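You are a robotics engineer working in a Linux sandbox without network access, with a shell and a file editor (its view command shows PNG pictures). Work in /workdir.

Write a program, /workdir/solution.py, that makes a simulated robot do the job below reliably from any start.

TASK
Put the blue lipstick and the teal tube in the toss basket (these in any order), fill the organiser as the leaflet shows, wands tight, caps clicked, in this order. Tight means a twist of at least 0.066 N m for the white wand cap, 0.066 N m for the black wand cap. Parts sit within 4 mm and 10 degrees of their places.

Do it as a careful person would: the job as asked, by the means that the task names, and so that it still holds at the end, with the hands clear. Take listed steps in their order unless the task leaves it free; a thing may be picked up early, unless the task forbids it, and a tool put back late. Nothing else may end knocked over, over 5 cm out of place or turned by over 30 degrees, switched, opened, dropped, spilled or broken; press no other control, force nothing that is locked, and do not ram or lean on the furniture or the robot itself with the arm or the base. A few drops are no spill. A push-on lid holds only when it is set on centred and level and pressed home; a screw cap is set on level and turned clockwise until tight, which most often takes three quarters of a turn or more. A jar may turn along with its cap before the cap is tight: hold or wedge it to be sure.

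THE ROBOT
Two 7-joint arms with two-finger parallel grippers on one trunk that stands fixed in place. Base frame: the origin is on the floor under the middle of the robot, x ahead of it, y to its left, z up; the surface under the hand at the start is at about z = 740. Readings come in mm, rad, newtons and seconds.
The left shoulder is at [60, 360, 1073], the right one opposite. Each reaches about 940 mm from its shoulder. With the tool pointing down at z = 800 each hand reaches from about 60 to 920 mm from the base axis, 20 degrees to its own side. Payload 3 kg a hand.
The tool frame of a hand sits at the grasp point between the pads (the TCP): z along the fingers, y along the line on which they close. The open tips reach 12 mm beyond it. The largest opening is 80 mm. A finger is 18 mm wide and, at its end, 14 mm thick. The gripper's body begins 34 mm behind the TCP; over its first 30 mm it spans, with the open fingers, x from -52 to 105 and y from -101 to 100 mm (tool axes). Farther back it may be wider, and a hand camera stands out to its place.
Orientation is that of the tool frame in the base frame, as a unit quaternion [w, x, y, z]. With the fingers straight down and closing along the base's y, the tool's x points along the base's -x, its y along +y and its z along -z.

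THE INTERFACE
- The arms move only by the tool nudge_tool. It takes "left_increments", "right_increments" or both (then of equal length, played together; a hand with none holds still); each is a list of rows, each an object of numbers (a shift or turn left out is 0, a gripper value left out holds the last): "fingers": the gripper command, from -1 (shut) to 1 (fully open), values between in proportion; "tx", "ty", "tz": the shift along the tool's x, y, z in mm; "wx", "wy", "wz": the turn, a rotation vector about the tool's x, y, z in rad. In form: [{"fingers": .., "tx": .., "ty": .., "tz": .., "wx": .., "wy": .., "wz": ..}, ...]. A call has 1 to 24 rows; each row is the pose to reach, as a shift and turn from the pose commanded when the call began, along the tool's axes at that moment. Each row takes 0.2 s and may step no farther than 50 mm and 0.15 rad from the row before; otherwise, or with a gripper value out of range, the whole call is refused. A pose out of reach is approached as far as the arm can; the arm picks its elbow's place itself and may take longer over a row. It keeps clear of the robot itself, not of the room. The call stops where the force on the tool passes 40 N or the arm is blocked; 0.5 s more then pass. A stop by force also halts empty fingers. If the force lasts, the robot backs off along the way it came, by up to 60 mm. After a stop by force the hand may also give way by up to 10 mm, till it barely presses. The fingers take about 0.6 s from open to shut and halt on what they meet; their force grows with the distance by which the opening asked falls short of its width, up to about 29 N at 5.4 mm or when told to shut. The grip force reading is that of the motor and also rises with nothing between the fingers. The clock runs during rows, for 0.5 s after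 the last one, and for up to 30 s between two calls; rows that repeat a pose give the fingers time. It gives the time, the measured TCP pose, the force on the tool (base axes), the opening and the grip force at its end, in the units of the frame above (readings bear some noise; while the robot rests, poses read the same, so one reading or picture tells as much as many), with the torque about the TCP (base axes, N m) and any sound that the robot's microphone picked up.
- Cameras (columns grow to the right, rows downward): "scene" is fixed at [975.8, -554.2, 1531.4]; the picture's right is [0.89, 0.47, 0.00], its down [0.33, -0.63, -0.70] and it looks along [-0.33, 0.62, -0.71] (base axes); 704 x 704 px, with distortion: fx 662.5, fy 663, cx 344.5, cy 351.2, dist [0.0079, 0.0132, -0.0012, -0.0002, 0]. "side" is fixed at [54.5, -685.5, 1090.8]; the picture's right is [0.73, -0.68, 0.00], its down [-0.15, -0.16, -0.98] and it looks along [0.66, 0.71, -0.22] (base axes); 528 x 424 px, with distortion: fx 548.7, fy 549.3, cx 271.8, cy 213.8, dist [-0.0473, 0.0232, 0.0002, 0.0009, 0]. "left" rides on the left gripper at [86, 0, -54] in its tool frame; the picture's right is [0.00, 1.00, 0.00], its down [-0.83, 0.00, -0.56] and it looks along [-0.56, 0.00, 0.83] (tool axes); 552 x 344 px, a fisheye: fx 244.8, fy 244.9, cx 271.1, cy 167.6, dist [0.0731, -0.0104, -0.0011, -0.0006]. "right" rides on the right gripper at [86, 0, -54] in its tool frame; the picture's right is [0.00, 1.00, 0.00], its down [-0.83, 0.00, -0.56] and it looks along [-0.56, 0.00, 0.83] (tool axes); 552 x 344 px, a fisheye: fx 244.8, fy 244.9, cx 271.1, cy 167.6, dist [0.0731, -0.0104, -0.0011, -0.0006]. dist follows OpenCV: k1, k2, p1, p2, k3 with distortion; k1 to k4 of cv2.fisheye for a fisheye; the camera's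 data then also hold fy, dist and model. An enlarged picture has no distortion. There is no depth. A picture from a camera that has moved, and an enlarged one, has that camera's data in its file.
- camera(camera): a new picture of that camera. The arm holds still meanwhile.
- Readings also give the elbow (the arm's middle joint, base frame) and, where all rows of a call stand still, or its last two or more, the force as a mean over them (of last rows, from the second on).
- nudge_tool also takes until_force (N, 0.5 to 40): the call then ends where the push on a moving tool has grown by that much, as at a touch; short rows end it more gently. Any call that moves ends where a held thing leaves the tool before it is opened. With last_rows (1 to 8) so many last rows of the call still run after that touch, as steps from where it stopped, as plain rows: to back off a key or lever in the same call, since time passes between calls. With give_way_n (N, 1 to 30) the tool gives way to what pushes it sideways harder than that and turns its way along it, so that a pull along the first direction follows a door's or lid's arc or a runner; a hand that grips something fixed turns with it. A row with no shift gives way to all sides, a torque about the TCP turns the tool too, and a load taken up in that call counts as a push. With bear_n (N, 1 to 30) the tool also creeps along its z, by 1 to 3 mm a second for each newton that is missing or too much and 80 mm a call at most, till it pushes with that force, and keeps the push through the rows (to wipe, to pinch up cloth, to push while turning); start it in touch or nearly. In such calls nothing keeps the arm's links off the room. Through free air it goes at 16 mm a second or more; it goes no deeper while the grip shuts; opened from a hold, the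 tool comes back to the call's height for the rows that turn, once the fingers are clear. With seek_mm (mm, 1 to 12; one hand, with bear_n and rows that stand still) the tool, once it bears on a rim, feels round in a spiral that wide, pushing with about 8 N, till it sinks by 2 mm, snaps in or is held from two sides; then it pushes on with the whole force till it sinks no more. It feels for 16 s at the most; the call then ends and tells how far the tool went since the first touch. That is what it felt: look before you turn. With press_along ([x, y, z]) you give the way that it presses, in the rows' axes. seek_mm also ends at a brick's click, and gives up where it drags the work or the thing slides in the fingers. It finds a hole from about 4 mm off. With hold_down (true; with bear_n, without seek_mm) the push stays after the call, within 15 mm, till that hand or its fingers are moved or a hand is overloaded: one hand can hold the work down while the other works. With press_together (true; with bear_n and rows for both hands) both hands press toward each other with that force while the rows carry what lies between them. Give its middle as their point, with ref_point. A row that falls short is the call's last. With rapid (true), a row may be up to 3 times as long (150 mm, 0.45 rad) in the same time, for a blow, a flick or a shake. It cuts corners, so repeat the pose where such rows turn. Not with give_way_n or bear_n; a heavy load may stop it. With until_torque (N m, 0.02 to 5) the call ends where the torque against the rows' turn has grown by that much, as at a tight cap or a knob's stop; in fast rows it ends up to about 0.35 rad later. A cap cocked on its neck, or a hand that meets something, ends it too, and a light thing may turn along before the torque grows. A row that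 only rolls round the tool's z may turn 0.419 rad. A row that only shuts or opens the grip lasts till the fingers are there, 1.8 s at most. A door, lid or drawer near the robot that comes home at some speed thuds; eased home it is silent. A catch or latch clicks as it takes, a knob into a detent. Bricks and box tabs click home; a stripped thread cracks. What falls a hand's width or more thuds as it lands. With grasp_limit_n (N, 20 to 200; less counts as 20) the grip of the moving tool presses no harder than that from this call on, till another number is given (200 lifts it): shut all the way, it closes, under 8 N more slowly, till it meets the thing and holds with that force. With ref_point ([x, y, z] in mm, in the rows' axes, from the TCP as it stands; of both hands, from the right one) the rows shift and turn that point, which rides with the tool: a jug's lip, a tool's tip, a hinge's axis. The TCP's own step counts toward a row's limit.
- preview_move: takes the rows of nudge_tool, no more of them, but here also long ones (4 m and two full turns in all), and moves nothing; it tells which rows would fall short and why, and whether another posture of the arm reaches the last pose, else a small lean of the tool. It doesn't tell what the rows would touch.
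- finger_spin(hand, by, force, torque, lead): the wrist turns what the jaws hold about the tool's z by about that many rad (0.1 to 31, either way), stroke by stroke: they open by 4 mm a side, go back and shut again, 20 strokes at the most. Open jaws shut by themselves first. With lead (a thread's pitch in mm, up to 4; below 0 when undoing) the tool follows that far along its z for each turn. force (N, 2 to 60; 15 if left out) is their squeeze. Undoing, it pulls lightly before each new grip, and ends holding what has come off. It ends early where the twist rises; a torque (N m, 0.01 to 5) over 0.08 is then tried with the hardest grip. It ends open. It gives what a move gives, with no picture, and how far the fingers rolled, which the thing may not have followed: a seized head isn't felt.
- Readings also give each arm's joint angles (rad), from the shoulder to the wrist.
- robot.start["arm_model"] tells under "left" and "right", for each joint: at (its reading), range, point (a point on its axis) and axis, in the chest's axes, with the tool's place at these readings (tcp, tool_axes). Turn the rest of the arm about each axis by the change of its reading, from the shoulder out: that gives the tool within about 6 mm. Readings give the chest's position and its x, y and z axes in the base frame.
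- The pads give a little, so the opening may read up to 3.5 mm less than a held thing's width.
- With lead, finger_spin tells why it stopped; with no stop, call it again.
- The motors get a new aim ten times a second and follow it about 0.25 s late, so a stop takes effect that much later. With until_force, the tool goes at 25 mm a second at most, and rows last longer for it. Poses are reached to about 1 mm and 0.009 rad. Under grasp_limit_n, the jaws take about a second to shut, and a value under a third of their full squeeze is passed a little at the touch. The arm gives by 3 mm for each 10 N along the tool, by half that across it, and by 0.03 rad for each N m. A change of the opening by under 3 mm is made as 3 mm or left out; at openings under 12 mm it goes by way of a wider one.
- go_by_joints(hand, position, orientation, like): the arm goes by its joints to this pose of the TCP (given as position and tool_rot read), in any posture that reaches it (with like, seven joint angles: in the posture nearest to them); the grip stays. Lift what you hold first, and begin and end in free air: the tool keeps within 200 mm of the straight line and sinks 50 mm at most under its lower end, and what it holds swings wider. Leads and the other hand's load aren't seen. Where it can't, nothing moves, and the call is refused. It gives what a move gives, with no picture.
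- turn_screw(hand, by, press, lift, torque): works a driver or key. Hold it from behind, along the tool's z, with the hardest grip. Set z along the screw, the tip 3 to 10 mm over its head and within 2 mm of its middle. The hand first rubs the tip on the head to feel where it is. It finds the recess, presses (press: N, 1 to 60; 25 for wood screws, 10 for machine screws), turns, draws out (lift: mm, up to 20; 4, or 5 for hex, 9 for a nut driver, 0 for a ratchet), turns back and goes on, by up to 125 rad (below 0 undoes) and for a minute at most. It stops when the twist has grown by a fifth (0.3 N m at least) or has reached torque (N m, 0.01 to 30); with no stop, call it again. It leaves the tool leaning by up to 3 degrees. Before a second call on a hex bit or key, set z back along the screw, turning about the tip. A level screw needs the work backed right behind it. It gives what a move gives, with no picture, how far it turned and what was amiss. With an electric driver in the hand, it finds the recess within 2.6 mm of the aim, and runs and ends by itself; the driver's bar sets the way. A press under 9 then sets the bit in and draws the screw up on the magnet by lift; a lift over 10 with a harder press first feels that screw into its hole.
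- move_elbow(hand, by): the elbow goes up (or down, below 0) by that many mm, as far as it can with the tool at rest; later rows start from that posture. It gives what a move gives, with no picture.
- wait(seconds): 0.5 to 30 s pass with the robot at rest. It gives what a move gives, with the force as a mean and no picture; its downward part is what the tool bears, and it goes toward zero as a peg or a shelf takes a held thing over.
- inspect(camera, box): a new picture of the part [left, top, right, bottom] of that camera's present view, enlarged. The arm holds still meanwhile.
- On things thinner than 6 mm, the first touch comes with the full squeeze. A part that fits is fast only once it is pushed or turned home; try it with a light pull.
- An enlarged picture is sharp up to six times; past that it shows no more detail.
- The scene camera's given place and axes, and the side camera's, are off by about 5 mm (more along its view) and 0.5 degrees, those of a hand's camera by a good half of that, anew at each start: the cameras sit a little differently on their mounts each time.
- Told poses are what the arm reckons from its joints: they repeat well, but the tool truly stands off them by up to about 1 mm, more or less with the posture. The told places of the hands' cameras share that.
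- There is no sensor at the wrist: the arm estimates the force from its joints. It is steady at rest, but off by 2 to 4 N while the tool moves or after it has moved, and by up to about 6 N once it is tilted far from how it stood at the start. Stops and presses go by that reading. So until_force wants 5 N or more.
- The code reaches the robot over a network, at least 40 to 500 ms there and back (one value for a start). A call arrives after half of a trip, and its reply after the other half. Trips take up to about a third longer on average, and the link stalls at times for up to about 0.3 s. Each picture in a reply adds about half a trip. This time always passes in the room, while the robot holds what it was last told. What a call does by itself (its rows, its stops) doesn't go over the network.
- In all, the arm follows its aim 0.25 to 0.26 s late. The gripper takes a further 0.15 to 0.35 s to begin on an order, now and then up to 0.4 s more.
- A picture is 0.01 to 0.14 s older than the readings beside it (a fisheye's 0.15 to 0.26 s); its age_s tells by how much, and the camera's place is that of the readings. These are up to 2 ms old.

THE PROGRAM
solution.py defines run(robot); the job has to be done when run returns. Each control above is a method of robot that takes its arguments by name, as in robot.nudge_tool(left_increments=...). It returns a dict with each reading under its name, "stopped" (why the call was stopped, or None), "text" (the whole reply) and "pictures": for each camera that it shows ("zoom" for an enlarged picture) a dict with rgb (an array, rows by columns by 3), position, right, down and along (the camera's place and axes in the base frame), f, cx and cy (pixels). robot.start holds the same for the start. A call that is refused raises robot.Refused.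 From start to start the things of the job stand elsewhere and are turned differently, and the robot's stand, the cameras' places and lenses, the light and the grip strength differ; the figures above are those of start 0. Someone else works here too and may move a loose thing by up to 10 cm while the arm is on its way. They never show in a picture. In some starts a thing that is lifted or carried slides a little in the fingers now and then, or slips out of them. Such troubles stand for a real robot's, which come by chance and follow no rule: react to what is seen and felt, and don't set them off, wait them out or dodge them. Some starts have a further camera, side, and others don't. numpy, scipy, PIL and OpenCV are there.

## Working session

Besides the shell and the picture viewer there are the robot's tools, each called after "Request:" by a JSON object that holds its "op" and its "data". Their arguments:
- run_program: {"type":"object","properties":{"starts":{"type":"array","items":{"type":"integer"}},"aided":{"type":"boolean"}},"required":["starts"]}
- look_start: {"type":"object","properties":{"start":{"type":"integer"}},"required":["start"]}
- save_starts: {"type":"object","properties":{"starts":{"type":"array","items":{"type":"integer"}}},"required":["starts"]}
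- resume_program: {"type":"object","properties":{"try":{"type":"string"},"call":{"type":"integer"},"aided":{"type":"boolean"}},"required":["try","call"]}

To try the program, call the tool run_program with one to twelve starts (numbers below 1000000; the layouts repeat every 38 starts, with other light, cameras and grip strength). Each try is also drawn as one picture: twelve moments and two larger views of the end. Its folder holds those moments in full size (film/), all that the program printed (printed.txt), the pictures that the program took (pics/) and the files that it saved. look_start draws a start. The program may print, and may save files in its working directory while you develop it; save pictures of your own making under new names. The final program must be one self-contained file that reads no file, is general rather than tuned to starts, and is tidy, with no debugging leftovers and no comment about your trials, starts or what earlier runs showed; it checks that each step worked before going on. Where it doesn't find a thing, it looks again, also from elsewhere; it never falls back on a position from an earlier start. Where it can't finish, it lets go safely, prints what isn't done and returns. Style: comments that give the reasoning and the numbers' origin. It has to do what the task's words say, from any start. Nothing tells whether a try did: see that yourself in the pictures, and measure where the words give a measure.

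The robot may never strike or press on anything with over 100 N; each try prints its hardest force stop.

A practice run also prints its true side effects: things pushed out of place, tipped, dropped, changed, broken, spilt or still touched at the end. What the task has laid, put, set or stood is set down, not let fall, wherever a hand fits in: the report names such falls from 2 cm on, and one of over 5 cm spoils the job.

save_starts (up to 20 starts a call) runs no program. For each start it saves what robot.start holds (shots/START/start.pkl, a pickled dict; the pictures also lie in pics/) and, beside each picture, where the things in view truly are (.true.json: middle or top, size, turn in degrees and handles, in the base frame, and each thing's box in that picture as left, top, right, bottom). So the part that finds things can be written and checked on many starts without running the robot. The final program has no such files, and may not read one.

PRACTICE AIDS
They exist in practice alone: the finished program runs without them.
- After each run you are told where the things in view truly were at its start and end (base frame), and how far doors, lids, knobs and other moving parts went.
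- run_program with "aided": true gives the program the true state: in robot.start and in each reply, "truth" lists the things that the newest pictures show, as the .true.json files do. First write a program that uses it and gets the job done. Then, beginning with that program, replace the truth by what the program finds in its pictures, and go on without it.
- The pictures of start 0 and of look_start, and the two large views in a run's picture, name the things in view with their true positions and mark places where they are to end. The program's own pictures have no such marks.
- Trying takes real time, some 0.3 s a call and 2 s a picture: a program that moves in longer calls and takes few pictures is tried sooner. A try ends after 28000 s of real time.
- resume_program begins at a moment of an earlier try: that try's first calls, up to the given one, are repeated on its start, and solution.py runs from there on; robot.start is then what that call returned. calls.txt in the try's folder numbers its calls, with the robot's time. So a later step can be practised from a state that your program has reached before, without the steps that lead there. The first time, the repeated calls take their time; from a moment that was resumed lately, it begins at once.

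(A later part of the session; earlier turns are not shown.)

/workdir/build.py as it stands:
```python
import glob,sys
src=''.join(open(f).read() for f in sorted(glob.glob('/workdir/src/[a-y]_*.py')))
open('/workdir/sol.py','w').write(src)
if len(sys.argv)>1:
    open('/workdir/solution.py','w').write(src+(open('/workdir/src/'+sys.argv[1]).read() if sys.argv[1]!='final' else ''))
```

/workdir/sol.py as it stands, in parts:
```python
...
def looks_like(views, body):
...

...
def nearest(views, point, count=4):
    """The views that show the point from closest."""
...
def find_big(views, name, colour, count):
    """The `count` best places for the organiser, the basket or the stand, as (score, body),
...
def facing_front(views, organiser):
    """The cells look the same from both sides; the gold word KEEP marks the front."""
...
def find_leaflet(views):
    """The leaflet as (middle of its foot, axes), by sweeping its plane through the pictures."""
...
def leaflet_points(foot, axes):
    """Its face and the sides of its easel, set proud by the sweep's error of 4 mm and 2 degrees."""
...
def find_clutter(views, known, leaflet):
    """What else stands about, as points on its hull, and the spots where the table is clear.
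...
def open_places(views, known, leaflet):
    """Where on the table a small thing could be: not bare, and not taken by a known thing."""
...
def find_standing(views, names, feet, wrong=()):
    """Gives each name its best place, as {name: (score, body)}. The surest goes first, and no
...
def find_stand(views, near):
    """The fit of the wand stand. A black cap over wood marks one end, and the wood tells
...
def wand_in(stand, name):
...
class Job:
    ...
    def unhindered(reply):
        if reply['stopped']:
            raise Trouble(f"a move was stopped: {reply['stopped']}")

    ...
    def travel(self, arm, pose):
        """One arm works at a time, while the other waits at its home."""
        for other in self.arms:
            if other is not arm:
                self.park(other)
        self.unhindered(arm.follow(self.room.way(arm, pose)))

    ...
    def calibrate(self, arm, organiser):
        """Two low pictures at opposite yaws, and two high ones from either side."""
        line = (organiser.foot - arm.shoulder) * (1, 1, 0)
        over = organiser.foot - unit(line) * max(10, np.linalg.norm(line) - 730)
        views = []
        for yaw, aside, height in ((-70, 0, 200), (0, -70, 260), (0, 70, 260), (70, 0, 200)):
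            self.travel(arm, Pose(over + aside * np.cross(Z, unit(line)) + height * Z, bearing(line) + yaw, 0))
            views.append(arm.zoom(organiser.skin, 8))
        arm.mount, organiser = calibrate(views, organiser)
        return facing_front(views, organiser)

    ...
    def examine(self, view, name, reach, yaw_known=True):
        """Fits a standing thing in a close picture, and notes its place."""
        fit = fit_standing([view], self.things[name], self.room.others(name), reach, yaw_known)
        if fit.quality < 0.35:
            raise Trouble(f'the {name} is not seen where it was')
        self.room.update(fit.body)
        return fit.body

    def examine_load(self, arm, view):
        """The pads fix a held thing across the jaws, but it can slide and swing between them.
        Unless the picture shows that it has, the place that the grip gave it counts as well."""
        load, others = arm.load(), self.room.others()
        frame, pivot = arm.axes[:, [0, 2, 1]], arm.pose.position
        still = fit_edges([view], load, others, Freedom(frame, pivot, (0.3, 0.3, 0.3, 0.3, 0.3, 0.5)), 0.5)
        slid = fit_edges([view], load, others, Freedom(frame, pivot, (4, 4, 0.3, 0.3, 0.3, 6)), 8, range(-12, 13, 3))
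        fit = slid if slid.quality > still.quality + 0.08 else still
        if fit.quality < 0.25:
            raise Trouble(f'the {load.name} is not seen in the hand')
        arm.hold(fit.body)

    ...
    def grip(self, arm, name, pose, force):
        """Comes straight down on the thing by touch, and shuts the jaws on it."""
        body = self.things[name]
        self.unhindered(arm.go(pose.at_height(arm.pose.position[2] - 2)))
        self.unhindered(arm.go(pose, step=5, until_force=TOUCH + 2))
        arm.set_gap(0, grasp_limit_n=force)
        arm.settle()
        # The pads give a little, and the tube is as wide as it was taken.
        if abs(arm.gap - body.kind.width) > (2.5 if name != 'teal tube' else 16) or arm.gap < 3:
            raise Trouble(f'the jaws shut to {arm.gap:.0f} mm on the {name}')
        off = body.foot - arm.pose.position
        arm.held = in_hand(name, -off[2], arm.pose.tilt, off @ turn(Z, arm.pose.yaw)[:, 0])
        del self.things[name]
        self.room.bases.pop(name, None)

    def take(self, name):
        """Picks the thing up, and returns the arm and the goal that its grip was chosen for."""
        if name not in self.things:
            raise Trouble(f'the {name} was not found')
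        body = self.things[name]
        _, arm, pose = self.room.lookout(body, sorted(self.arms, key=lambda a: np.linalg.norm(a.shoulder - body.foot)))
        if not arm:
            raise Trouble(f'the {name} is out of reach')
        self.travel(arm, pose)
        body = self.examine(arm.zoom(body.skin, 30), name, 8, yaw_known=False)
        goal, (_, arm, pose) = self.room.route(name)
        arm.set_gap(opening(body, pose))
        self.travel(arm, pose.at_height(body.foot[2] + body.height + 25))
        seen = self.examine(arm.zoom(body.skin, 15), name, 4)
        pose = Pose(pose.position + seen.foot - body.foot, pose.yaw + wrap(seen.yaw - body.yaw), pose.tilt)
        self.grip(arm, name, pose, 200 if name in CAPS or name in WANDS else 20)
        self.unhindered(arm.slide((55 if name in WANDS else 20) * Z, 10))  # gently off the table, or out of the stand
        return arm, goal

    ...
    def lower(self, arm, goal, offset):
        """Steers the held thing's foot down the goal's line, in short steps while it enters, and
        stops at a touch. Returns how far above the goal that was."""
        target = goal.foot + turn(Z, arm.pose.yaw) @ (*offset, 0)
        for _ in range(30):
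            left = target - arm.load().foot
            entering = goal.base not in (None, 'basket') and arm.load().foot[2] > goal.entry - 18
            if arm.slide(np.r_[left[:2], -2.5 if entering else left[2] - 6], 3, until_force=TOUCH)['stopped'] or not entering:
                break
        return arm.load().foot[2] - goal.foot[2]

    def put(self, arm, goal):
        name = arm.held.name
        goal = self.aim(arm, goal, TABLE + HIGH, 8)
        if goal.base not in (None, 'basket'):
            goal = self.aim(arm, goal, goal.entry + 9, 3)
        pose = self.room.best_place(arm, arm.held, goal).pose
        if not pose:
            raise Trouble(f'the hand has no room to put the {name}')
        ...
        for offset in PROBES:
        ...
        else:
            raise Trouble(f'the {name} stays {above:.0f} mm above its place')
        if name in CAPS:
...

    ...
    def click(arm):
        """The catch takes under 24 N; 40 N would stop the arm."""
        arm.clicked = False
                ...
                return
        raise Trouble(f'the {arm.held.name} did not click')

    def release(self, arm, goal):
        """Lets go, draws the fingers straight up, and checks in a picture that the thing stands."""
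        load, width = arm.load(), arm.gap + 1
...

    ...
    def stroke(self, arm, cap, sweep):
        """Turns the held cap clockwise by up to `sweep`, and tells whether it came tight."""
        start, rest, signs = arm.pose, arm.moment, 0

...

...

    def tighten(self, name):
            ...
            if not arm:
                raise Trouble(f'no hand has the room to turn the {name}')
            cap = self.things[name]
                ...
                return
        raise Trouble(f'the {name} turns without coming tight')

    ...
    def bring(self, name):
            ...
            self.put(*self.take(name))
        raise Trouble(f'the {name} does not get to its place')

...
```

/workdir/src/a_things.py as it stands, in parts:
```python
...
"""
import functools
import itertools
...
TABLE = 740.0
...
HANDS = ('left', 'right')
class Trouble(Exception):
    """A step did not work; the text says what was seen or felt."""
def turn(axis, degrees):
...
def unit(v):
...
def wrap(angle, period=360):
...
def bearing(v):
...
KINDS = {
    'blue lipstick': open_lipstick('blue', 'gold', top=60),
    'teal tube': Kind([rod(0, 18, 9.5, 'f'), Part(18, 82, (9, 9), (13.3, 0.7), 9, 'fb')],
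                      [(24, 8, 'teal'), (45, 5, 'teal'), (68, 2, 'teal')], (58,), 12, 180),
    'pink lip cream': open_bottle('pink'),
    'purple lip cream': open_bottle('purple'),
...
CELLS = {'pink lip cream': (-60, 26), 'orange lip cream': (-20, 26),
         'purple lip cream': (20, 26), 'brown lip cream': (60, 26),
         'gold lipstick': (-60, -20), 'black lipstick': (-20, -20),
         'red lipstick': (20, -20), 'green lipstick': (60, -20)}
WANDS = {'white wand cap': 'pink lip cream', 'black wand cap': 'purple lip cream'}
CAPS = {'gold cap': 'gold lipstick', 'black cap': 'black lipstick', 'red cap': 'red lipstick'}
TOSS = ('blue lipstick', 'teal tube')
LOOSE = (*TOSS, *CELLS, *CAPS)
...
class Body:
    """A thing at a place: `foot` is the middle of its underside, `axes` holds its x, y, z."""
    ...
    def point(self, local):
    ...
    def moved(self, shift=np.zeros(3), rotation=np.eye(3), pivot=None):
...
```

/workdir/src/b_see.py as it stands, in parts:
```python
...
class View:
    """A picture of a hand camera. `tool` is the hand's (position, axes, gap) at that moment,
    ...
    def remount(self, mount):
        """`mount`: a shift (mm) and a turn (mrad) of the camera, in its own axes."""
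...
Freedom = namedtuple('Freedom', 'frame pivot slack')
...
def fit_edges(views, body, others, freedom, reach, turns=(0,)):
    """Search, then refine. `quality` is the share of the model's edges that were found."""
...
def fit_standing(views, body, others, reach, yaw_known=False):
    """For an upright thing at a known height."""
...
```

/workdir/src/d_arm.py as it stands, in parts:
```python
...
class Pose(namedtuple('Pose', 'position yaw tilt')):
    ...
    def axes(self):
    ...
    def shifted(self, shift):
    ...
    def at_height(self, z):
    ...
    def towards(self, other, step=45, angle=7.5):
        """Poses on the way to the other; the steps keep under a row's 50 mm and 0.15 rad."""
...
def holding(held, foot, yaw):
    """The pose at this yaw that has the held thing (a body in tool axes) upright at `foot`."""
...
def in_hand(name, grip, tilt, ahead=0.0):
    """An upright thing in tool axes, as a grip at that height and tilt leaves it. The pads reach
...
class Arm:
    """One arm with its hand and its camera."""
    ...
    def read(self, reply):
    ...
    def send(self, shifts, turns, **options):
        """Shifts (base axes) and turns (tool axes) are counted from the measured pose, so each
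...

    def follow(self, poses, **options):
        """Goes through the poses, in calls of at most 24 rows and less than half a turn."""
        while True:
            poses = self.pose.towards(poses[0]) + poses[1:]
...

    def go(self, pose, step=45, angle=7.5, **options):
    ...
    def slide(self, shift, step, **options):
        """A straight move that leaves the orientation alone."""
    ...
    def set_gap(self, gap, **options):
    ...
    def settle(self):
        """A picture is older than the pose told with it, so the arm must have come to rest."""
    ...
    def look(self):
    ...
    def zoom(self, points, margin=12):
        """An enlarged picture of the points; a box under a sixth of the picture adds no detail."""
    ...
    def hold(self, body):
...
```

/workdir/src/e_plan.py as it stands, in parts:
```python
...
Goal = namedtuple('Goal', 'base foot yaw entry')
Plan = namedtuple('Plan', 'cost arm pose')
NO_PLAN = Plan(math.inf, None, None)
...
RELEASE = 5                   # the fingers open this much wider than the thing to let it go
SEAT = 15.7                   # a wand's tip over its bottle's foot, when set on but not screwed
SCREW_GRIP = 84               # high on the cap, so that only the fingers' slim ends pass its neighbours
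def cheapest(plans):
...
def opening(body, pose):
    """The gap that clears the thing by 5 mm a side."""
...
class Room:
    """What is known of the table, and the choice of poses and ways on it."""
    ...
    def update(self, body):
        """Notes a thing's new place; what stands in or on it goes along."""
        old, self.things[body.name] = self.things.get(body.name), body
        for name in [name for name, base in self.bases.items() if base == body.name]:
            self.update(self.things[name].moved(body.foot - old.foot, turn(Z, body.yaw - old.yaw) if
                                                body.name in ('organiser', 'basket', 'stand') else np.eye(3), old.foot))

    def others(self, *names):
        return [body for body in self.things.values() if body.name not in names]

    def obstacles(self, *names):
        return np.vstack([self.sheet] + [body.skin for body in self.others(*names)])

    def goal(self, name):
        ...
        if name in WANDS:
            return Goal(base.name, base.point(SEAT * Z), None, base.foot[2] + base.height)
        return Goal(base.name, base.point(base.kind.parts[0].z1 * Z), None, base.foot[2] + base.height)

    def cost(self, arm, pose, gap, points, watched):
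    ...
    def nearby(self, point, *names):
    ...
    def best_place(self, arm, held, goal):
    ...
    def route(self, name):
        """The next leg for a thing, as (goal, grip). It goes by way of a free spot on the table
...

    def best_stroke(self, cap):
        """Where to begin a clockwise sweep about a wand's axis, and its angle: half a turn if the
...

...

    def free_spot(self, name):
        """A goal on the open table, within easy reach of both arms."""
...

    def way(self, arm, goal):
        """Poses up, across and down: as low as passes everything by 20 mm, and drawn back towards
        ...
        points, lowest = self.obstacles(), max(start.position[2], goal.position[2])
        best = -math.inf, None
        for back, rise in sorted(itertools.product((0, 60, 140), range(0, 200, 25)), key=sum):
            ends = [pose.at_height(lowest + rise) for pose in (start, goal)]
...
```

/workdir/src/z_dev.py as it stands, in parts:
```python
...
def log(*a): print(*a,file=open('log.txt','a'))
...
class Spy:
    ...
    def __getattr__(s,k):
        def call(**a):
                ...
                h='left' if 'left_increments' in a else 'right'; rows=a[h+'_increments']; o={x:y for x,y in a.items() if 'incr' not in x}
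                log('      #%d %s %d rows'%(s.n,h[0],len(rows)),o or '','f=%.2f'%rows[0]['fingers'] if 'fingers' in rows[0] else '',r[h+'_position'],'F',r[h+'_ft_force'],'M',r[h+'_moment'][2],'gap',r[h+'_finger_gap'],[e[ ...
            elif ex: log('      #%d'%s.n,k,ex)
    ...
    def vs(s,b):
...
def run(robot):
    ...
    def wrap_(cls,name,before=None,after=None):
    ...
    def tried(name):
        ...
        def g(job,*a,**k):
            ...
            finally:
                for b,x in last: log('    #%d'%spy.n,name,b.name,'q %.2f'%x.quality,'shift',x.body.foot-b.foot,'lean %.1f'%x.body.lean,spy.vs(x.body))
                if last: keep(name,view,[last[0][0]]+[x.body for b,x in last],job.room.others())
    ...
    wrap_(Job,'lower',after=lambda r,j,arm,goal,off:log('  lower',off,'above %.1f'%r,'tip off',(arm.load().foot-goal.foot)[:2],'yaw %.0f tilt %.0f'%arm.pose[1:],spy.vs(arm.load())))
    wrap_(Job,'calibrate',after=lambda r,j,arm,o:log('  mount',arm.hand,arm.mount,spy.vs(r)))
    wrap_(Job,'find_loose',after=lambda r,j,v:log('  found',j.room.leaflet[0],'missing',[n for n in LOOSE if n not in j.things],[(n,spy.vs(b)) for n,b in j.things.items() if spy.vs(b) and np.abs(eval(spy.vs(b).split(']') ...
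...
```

View /workdir/runs/016_start4/film.png

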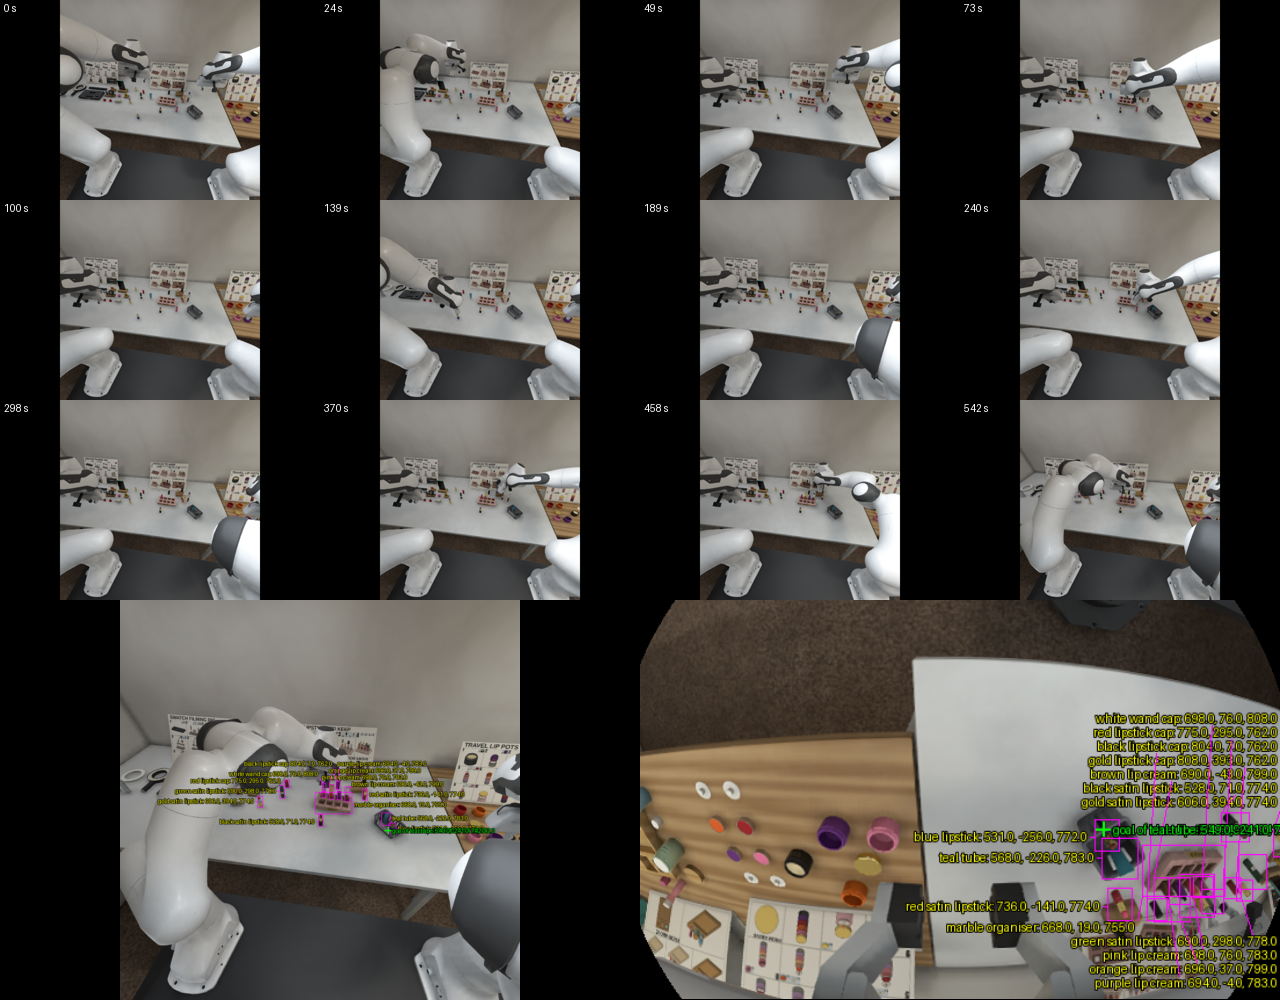

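```bash
cd /workdir && tail -1 runs/016_start4/log.txt; ls runs/016_start4/pics | tail -8; cat runs/016_start4/printed.txt; cat dev.py | head -60; cat mont.py
```

```text
FINAL [('blue lipstick', [531.0, -256.0, 772.0], 44.0, 0), ('toss basket', None, -140.0, None), ('teal tube', [568.0, -226.0, 783.0], -60.0, 0), ('marble organiser', [668.0, 19.0, 755.0], -94.0, 0), ('gold satin lipstick', [606.0, 394.0, 774.0], 158.0, 0), ('black satin lipstick', [528.0, 71.0, 774.0], -22.0, 0), ('red satin lipstick', [736.0, -141.0, 774.0], -75.0, 0), ('green satin lipstick', [690.0, 298.0, 778.0], -96.0, 0), ('pink lip cream', [698.0, 76.0, 783.0], 170.0, 0), ('orange lip cream', [696.0, 37.0, 799.0], 176.0, 0), ('purple lip cream', [694.0, -4.0, 783.0], 87.0, 0), ('brown lip cream', [690.0, -43.0, 799.0], -94.0, 0), ('gold lipstick cap', [808.0, 393.0, 762.0], -176.0, 0), ('black lipstick cap', [804.0, 7.0, 762.0], 45.0, 0), ('red lipstick cap', [775.0, 295.0, 762.0], -77.0, 0), ('white wand cap', [698.0, 76.0, 808.0], -169.0, 0)]
350_zoom.json
350_zoom.png
356_zoom.json
356_zoom.png
371_zoom.json
371_zoom.png
377_zoom.json
377_zoom.png
EXC Trouble("a move was stopped: stopped in row 5 (left hand): the force on the tool changed by as much as was asked; the commanded pose now lies on the row's line, as far along as the tool got")
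done 6/15 calls 335 real 401 cpu 28
import json,glob,pickle,numpy as np,cv2
def truth(s):
    d={}
    for f in glob.glob(f'/workdir/shots/{s}/pics/*.true.json'):
        for t in json.load(open(f))['things']: d[t['name']]=t
    return d
def start(s): return pickle.load(open(f'/workdir/shots/{s}/start.pkl','rb'))
def loadpic(path):
    p=json.load(open(path.replace('.png','.json')))
    p={k:(np.array(v) if isinstance(v,list) else v) for k,v in p.items()}
    p['rgb']=cv2.imread(path)[...,::-1].copy()
    return p
def proj(p,X):
    X=np.asarray(X,float); d=X-p['position']
    c=np.stack([d@p['right'],d@p['down'],d@p['along']],-1)
    fy=p.get('fy',p['f'])
    if p.get('model')=='fisheye':
        r=np.hypot(c[...,0],c[...,1])+1e-9; th=np.arctan2(r,c[...,2]); k=p['dist']
        t=th*(1+k[0]*th**2+k[1]*th**4+k[2]*th**6+k[3]*th**8)
        x=c[...,0]*t/r; y=c[...,1]*t/r
    else:
        x=c[...,0]/c[...,2]; y=c[...,1]/c[...,2]
        if 'dist' in p:
            k1,k2,p1,p2,k3=p['dist']; r2=x*x+y*y; g=1+k1*r2+k2*r2**2+k3*r2**3
            x,y=x*g+2*p1*x*y+p2*(r2+2*x*x), y*g+p1*(r2+2*y*y)+2*p2*x*y
    return np.stack([p['f']*x+p['cx'],fy*y+p['cy']],-1)
def plane(p,O,ex,ey,xr,yr,k,grid=10,gain=1.3):
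    u,v=np.meshgrid(xr[0]+np.arange(int((xr[1]-xr[0])*k))/k,yr[1]-np.arange(int((yr[1]-yr[0])*k))/k)
    X=np.asarray(O)+u[...,None]*np.asarray(ex)+v[...,None]*np.asarray(ey)
    q=proj(p,X).astype(np.float32)
    im=cv2.convertScaleAbs(cv2.remap(p['rgb'][...,::-1].copy(),q[...,0],q[...,1],cv2.INTER_CUBIC),alpha=gain)
    if grid:
        o=im.copy()
        for t in range(-1500,1500,grid):
            x=int(round((t-xr[0])*k)); y=int(round((yr[1]-t)*k))
            cv2.line(o,(x,0),(x,5000),(0,255,0),1); cv2.line(o,(0,y),(5000,y),(0,255,0),1)
        im=cv2.addWeighted(im,.75,o,.25,0)
        for t in range(-1500,1500,grid):
            x=int(round((t-xr[0])*k)); y=int(round((yr[1]-t)*k))
            cv2.putText(im,str(t),(x,im.shape[0]-3),0,.35,(0,255,255)); cv2.putText(im,str(t),(0,y),0,.35,(0,255,255))
    return im
def data(path):
    d=pickle.load(open(path+'/data.pkl','rb'))
    for r in d['rec']: r['pic']['rgb']=cv2.imdecode(r['pic']['rgb'],1)
    return d
import sys,cv2,numpy as np
def mont(ims,cols=4,size=480,out='/workdir/v/a.png'):
    o=[]
    for i in ims:
        if isinstance(i,str): i=cv2.imread(i)
        k=size/max(i.shape[:2]); i=cv2.resize(i,None,fx=k,fy=k,interpolation=cv2.INTER_AREA if k<1 else cv2.INTER_CUBIC)
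        o.append(i)
    H=max(i.shape[0] for i in o); W=max(i.shape[1] for i in o)
    o=[np.pad(i,((0,H-i.shape[0]),(0,W-i.shape[1]),(0,0))) for i in o]
    while len(o)%cols: o.append(o[0]*0)
    cv2.imwrite(out,np.vstack([np.hstack(o[i:i+cols]) for i in range(0,len(o),cols)]))
if __name__=='__main__': mont(sys.argv[3:],int(sys.argv[1]),int(sys.argv[2]))
```

```bash
cd /workdir && python - <<'EOF'
import re
def sub(path,a,b,n=1):
    s=open(path).read(); assert s.count(a)>=1,(path,a); open(path,'w').write(s.replace(a,b) if n==0 else s.replace(a,b,n))
P='src/e_plan.py'
s=open(P).read()
a=s.index("    def best_stroke(self, cap):"); b=s.index("    def free_spot(self, name):")
s=s[:a]+'''    def best_stroke(self, cap, last):
        """Where to begin a clockwise sweep about a wand's axis, and its angle: half a turn if the
        hand is clear and in reach all the way, else a quarter. 20 degrees are kept to turn back.
        The jaws are open only at its ends, and the arm that came `last` is preferred."""
        points, best = self.nearby(cap.foot, cap.name, WANDS[cap.name]), (NO_PLAN, 0)
        for sweep, tilt, arm, yaw in itertools.product((180, 90), (0, 10, 20, 30, 40), self.arms,
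                                                       cap.yaw + np.arange(-360, 361, 90)):
            held, cost = in_hand(cap.name, SCREW_GRIP, tilt), 0
            for t in range(-20, sweep + 1, 10):
                if cost < best[0].cost:
                    pose = holding(held, cap.foot, yaw - t)
                    gap = cap.kind.width + {0: REGRIP, sweep: RELEASE}.get(t, 0)
                    cost = max(cost, self.cost(arm, pose, gap, points, pose.position + 50 * Z) + 180 / sweep + (arm is not last) / 2)
            if cost < best[0].cost:
                best = Plan(cost, arm, holding(held, cap.foot, yaw)), sweep
        return best

    def lookouts(self, body):
        """Poses, above everything, from which a hand camera sees the thing from close: the best
        first, and each from another side."""
        watched, points = body.point(body.height / 2 * Z), self.nearby(body.foot, body.name)
        arms = sorted(self.arms, key=lambda arm: np.linalg.norm(arm.shoulder - body.foot))
        poses = [Pose(watched, yaw, tilt) for yaw in range(-180, 181, 30) for tilt in (0, 20, 35)]
        poses = [pose.shifted(pose.axes[:, 2] * (TABLE + 150 - watched[2]) / pose.axes[2, 2]) for pose in poses]
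        plans = [Plan(self.cost(arm, pose, 40, points, watched) + arms.index(arm), arm, pose) for arm in arms for pose in poses]
        while (best := cheapest(plans)).arm:
            yield best
            plans = [plan for plan in plans if abs(wrap(plan.pose.yaw - best.pose.yaw)) > 50]

'''+s[b:]
s=s.replace("SEAT = 15.7 ","REGRIP = 8                    # and this much to come down on a wand between its neighbours\nSEAT = 15.7 ")
s=s.replace("""            return Goal(base.name, base.point(SEAT * Z), None, base.foot[2] + base.height)
        return Goal(base.name, base.point(base.kind.parts[0].z1 * Z), None, base.foot[2] + base.height)
""","""            return Goal(base.name, base.point(SEAT * Z), self.things['organiser'].yaw, base.foot[2] + base.height)
        case, sleeve, _ = base.kind.parts
        return Goal(base.name, base.point(case.z1 * Z), None, base.foot[2] + sleeve.z1)
""")
s=s.replace("""        old, self.things[body.name] = self.things.get(body.name), body
        for name in [name for name, base in self.bases.items() if base == body.name]:
            self.update(self.things[name].moved(body.foot - old.foot, turn(Z, body.yaw - old.yaw) if
                                                body.name in ('organiser', 'basket', 'stand') else np.eye(3), old.foot))
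""","""        old, self.things[body.name] = self.things.get(body.name), body
        for name in self.contents(body.name):
            self.update(self.things[name].moved(body.foot - old.foot, turn(Z, body.yaw - old.yaw), old.foot))

    def contents(self, name):
        return [part for part, base in self.bases.items() if base == name]

    def forget(self, name):
        self.things.pop(name, None)
        self.bases.pop(name, None)
""")
s=s.replace("""        best = -math.inf, None
        for back, rise""","""        if np.linalg.norm((goal.position - start.position)[:2]) + abs(goal.yaw - start.yaw) + abs(goal.tilt - start.tilt) < 10:
            return start.towards(goal.at_height(lowest)) + goal.at_height(lowest).towards(goal)  # a mere correction
        best = -math.inf, None
        for back, rise""")
open(P,'w').write(s)

sub('src/d_arm.py','''    def follow(self, poses, **options):
        """Goes through the poses, in calls of at most 24 rows and less than half a turn."""
''','''    def relative(self, start, poses, **options):
        """Moves as from `start` through the poses. Counted from a pose that it was sent to, the
        arm doesn't press ever harder against a thing that keeps it from getting there."""
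        return self.send([p.position - start.position for p in poses],
                         [Rotation.from_matrix(start.axes.T @ p.axes).as_rotvec() for p in poses], **options)

    def follow(self, poses, **options):
        """Goes through the poses, in calls of at most 24 rows and less than half a turn."""
''')
EOF
cat > src/f_job.py <<'EOF'


# ----------------------------------------------------------------------------- the job
ORDER = (*TOSS, *list(CELLS)[:4], *WANDS, *list(CELLS)[4:], *CAPS)
# Where the hands look from, as (x, y, yaw) at 260 over the table. Between them they see every
# part of the table from several sides, and past the hand's own fingers.
SURVEY = {'left': ((470, 130, 0), (700, 130, 0), (750, 330, -90), (750, 330, 90), (700, 440, 0), (470, 440, 0)),
          'right': ((470, -270, 0), (700, -270, 0), (750, -150, -90), (750, -150, 90), (700, -30, 0), (470, -30, 0))}
TOUCH = 6    # N: the lightest touch that stands out of the force reading's noise
HIGH = 125   # a foot this far over the table passes over the filled organiser (111)
PITCH = 2.4  # of the wands' thread
# Where a thing catches on a rim it is tried beside that place: along the camera's sight first,
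# since a picture tells that direction least well.
PROBES = ((0, 0), (0.8, 0), (-0.8, 0), (0, 0.8), (0, -0.8), (1.6, 0), (-1.6, 0))


class Job:
    def __init__(self, robot):
        self.failures = Trouble, robot.Refused
        self.arms = [Arm(robot, hand) for hand in HANDS]
        self.active = self.arms[0]
        self.room = Room(self.arms)
        self.things = self.room.things
        self.done = []

    # ------------------------------------------------------------------------- moving
    @staticmethod
    def unhindered(reply):
        if reply['stopped']:
            raise Trouble(f"a move was stopped: {reply['stopped']}")

    def park(self, arm):
        if np.linalg.norm(arm.pose.position - arm.home.position) > 20:
            self.unhindered(arm.follow(self.room.way(arm, arm.home)))

    def travel(self, arm, pose):
        """One arm works at a time, while the other waits at its home."""
        for other in self.arms:
            if other is not arm:
                self.park(other)
        self.active = arm
        self.unhindered(arm.follow(self.room.way(arm, pose)))

    # ------------------------------------------------------------------------- finding
    def survey(self):
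        views = []
        for arm in self.arms:
            arm.set_gap(80)
            taken = []
            for x, y, yaw in SURVEY[arm.hand]:
                self.travel(arm, Pose(np.array([x, y, TABLE + 260]), yaw, 0))
                taken.append(arm.look())
            arm.white = np.median([view.picture['rgb'][60:220:4, 100:450:4] for view in taken], (0, 1, 2))  # mostly table
            views.append([View(view.picture, view.tool, arm.white, arm.mount) for view in taken])
        return views

    def calibrate(self, arm, organiser):
        """Two low pictures at opposite yaws, and two high ones from either side."""
        line = (organiser.foot - arm.shoulder) * (1, 1, 0)
        over = organiser.foot - unit(line) * max(10, np.linalg.norm(line) - 730)
        views = []
        for yaw, aside, height in ((-70, 0, 200), (0, -70, 260), (0, 70, 260), (70, 0, 200)):
            self.travel(arm, Pose(over + aside * np.cross(Z, unit(line)) + height * Z, bearing(line) + yaw, 0))
            views.append(arm.zoom(organiser.skin, 8))
        arm.mount, organiser = calibrate(views, organiser)
        return facing_front(views, organiser)

    def find_everything(self):
        surveys = self.survey()
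        views, room = sum(surveys, []), self.room
        _, organiser = find_big(views, 'organiser', 'marble', 1)[0]
        for arm, taken in reversed(list(zip(self.arms, surveys))):
            organiser = self.calibrate(arm, organiser)
            for view in taken:
                view.remount(arm.mount)
        room.update(organiser)
        baskets = [fit_standing(nearest(views, body.foot), body, [], 9, yaw_known=True)
                   for _, body in find_big(views, 'basket', 'grey', 3)]
        room.update(max(baskets, key=lambda fit: fit.quality).body)
        room.update(find_stand(views, organiser.foot).body)
        for name in WANDS:
            self.things[name], room.bases[name] = wand_in(self.things['stand'], name), 'stand'
        room.leaflet = find_leaflet(views)
        room.sheet = leaflet_points(*room.leaflet)
        self.find_loose(views)

    def find_loose(self, views):
        room = self.room
        names = [name for name in LOOSE if name not in room.bases]
        for name in names:
            room.forget(name)
        for name, (score, body) in find_standing(views, names, open_places(views, room.others(), room.leaflet)).items():
            if score > 0.15:
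                room.update(fit_standing(nearest(views, body.foot), body, room.others(), 4).body)
        room.clutter, room.clear = find_clutter(views, room.others(), room.leaflet)

    def examine(self, view, name, reach, yaw_known=True):
        """Fits a standing thing in a close picture, and notes its place."""
        old, load = self.things[name], [arm.load() for arm in self.arms if arm.held]
        fit = fit_standing([view], old, self.room.others(name) + load, reach, yaw_known)
        if fit.quality < 0.35 or np.linalg.norm(fit.body.foot - old.foot) > 1.5 * reach + 1:
            raise Trouble(f'the {name} is not seen where it was')
        self.room.update(fit.body)
        return fit.body

    def locate(self, name, reach, yaw_known):
        """Goes to look at the thing, from a second side if the first doesn't show it."""
        for _, arm, pose in itertools.islice(self.room.lookouts(self.things[name]), 2):
            self.travel(arm, pose)
            with contextlib.suppress(Trouble):
                return self.examine(arm.zoom(self.things[name].skin, 30), name, reach, yaw_known)
        raise Trouble(f'the {name} is not seen where it was')

    def examine_load(self, arm, view):
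        """The pads fix a held thing across the jaws, but it can slide and swing between them.
        Unless the picture shows that it has, the place that the grip gave it counts as well."""
        load, others = arm.load(), self.room.others()
        frame, pivot = arm.axes[:, [0, 2, 1]], arm.pose.position
        still = fit_edges([view], load, others, Freedom(frame, pivot, (0.3, 0.3, 0.3, 0.3, 0.3, 0.5)), 0.5)
        slid = fit_edges([view], load, others, Freedom(frame, pivot, (4, 4, 0.3, 0.3, 0.3, 6)), 8, range(-12, 13, 3))
        fit = slid if slid.quality > still.quality + 0.14 else still
        if fit.quality < 0.25:
            raise Trouble(f'the {load.name} is not seen in the hand')
        arm.hold(fit.body)

    # ------------------------------------------------------------------------- taking
    def grip(self, arm, name, pose):
        """Comes straight down on the thing by touch, and shuts the jaws on it."""
        body, soft = self.things[name], name == 'teal tube'
        self.unhindered(arm.go(pose.at_height(arm.pose.position[2] - 2)))
        self.unhindered(arm.go(pose, step=5, until_force=TOUCH + 2))
        arm.set_gap(0, grasp_limit_n=20 if soft else 200)
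        arm.settle()
        # The pads give a little, and the tube is as wide as it was taken.
        if abs(arm.gap - body.kind.width) > (16 if soft else 2.5) or arm.gap < 3:
            raise Trouble(f'the jaws shut to {arm.gap:.0f} mm on the {name}')
        off = body.foot - arm.pose.position
        arm.held = in_hand(name, -off[2], arm.pose.tilt, off @ turn(Z, arm.pose.yaw)[:, 0])
        self.room.forget(name)

    def approach(self, arm, name, pose, gap):
        """Hovers over a planned grip, and returns it as corrected by a last close look."""
        body = self.things[name]
        arm.set_gap(gap)
        self.travel(arm, pose.at_height(body.foot[2] + body.height + 25))
        seen = self.examine(arm.zoom(body.skin, 15), name, 4)
        return Pose(pose.position + seen.foot - body.foot, pose.yaw + wrap(seen.yaw - body.yaw), pose.tilt)

    def take(self, name):
        """Picks the thing up, and returns the arm and the goal that its grip was chosen for."""
        if name not in self.things:
            raise Trouble(f'the {name} was not found')
        body = self.locate(name, 8, yaw_known=False)
        goal, (_, arm, pose) = self.room.route(name)
        self.grip(arm, name, self.approach(arm, name, pose, opening(body, pose)))
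        self.unhindered(arm.slide((55 if name in WANDS else 20) * Z, 10))  # gently off the table, or out of the stand
        return arm, goal

    # ------------------------------------------------------------------------- putting
    def over(self, arm, goal, height):
        """Brings the held thing upright over the goal, with its foot at that height."""
        pose = self.room.best_place(arm, arm.held, goal).pose
        if not pose:
            raise Trouble(f'the hand has no room to put the {arm.held.name}')
        # High up, a tilted hand keeps back along its fingers, so that its camera sees the goal.
        back = pose.axes[:, 2] / pose.axes[2, 2] if pose.tilt > 0 and height >= TABLE + HIGH else Z
        self.travel(arm, pose.shifted((height - goal.foot[2]) * back))

    def aim(self, arm, goal, height, reach):
        """Looks at the held thing and at what takes it in one picture, and returns the goal anew."""
        self.over(arm, goal, height)
        framed = self.things[goal.base].skin if goal.base else goal.foot
        view = arm.zoom(np.vstack([arm.load().skin, framed]), 10 + 2 * reach)
        self.examine_load(arm, view)
        if not goal.base:
            return goal
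        self.examine(view, goal.base, reach)
        return self.room.goal(arm.held.name)

    def lower(self, arm, goal, offset):
        """Steers the held thing's foot down the goal's line, in short steps while it enters, and
        stops at a touch. Returns how far above the goal that was. Each step takes out half of
        the sideways error, as the arm's own scatter makes up the other half."""
        target = goal.foot + turn(Z, arm.pose.yaw) @ (*offset, 0)
        for step in range(20):
            left = target - arm.load().foot
            above = arm.load().foot[2] - goal.entry
            if goal.base in (None, 'basket') or above < -5:
                arm.slide((left[2] - 6) * Z, 3, until_force=TOUCH)
                break
            if arm.slide(np.r_[left[:2] * (0.5 if step else 1), -max(2.5, above / 3)], 3, until_force=TOUCH)['stopped']:
                break
        return arm.load().foot[2] - goal.foot[2]

    def put(self, arm, goal):
        name = arm.held.name
        goal = self.aim(arm, goal, TABLE + HIGH, 8)
        base = self.things.get(goal.base)
        hover = 9 + (base.foot[2] + base.height if base else TABLE)
        if goal.base not in (None, 'basket'):
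            goal = self.aim(arm, goal, hover, 3)
        self.over(arm, goal, hover)
        for offset in PROBES:
            above = self.lower(arm, goal, offset)
            if above < (6 if name in CAPS else 2.5):  # a cap meets its catch before it is home
                break
            self.unhindered(arm.slide(5 * Z, 5))
        else:
            raise Trouble(f'the {name} stays {above:.0f} mm above its place')
        if name in CAPS:
            self.click(arm)
        self.release(arm, goal)

    @staticmethod
    def click(arm):
        """The catch takes under 24 N; 40 N would stop the arm."""
        arm.clicked = False
        for force in (20, 8):
            arm.slide(-14 * Z, 1.5, until_force=force)
            if arm.clicked:
                return
        raise Trouble(f'the {arm.held.name} did not click')

    def release(self, arm, goal):
        """Lets go, draws the fingers straight up, and checks in a picture that the thing stands."""
        load, width = arm.load(), arm.gap + 1
        self.things[load.name], arm.held = Body(load.name, (*load.foot[:2], goal.foot[2]), turn(Z, load.yaw)), None
        if goal.base:
            self.room.bases[load.name] = goal.base
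        arm.set_gap(width + RELEASE)
        self.unhindered(arm.slide((goal.foot[2] + load.height + 28 - arm.pose.position[2]) * Z, 10))
        if goal.base != 'basket':
            try:
                self.examine(arm.zoom(load.skin, 15), load.name, 3)
            except Trouble:
                self.locate(load.name, 3, yaw_known=True)

    # ------------------------------------------------------------------------- screwing
    def stroke(self, arm, sweep):
        """Turns the held cap clockwise by up to `sweep`, and tells whether it came tight."""
        start, foot, rest, signs = arm.pose, arm.load().foot, arm.moment, 0

        def roll(by, **options):
            angles = start.yaw - arm.pose.yaw + np.linspace(0, by, 7)
            poses = [holding(arm.held, foot - PITCH * angle / 360 * Z, start.yaw - angle) for angle in angles]
            return arm.relative(poses[0], poses[1:], **options)

        arm.slide(-0.7 * Z, 1)  # a light push, so that the thread takes
        while signs < 2 and (signs or start.yaw - arm.pose.yaw < sweep - 2):
            reply = roll(4 if signs else min(18, sweep - start.yaw + arm.pose.yaw), until_torque=0.2)
            signs = signs + 1 if reply['stopped'] or arm.moment - rest > 0.25 else 0
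        if signs:
            self.unhindered(roll(-18))
        return signs > 0

    def tighten(self, name):
        turned = 0
        while turned < 1100:
            (_, arm, pose), sweep = self.room.best_stroke(self.things[name], self.active)
            if not arm:
                raise Trouble(f'no hand has the room to turn the {name}')
            self.grip(arm, name, self.approach(arm, name, pose, KINDS[name].width + REGRIP))
            yaw = arm.pose.yaw
            tight = self.stroke(arm, sweep)
            turned += yaw - arm.pose.yaw
            self.release(arm, Goal(WANDS[name], arm.load().foot, None, None))
            if tight:
                return
        raise Trouble(f'the {name} turns without coming tight')

    # ------------------------------------------------------------------------- the whole
    def bring(self, name):
        for _ in range(3):
            if self.room.bases.get(name) == self.room.goal(name).base:
                if name in WANDS:
                    self.tighten(name)
                return
            self.put(*self.take(name))
        raise Trouble(f'the {name} does not get to its place')

    def clear_hand(self):
        """Stands a held thing on the table, and leaves the hand open above everything."""
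        arm = self.active
        arm.settle()
        if arm.held and arm.gap < 3:
            arm.held = None
        if not arm.held:
            arm.set_gap(max(arm.gap + RELEASE, 20))
        arm.slide(max(TABLE + 200 - arm.pose.position[2], 5) * Z, 10)
        if arm.held:
            self.put(arm, self.room.free_spot(arm.held.name))

    def work(self):
        self.find_everything()
        for name in ORDER:
            for attempt in range(3):
                try:
                    self.bring(name)
                    break
                except self.failures as trouble:
                    print(f'{trouble}; looking again')
                    self.clear_hand()
                    self.find_loose(sum(self.survey(), []))
            else:
                raise Trouble(f'the {name} does not get to its place')
            self.done.append(name)
        for arm in self.arms:
            self.park(arm)


def run(robot):
    Job(robot).work()
EOF
sed -i 's/^import functools/import contextlib\nimport functools/' src/a_things.py
python - <<'EOF'
s=open('/workdir/src/z_dev.py').read()
s=s.replace("'lean %.1f'%x.body.lean,spy.vs(x.body))","'lean %.1f'%x.body.lean,spy.vs(x.body),'like %.2f'%looks_like([view],x.body) if x.body.kind.bands else '')")
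s=s.replace("    wrap_(Job,'calibrate'","    wrap_(Job,'stroke',after=lambda r,j,arm,sw:log('  stroke done',r,'yaw %.0f'%arm.pose.yaw,'tip z %.1f'%arm.load().foot[2]))\n    wrap_(Job,'calibrate'")
s=s.replace("r[h+'_position'],'F'","r[h+'_position'],'y%.0f'%(bearing(Rotation.from_quat(np.roll(r[h+'_tool_rot'],-1)).as_matrix()[:,1])-90),'F'").replace("e[:110]","e[:70]")
open('/workdir/src/z_dev.py','w').write(s)
EOF
python build.py z_dev.py && python -c "import solution"
```

```text
(no output)
```

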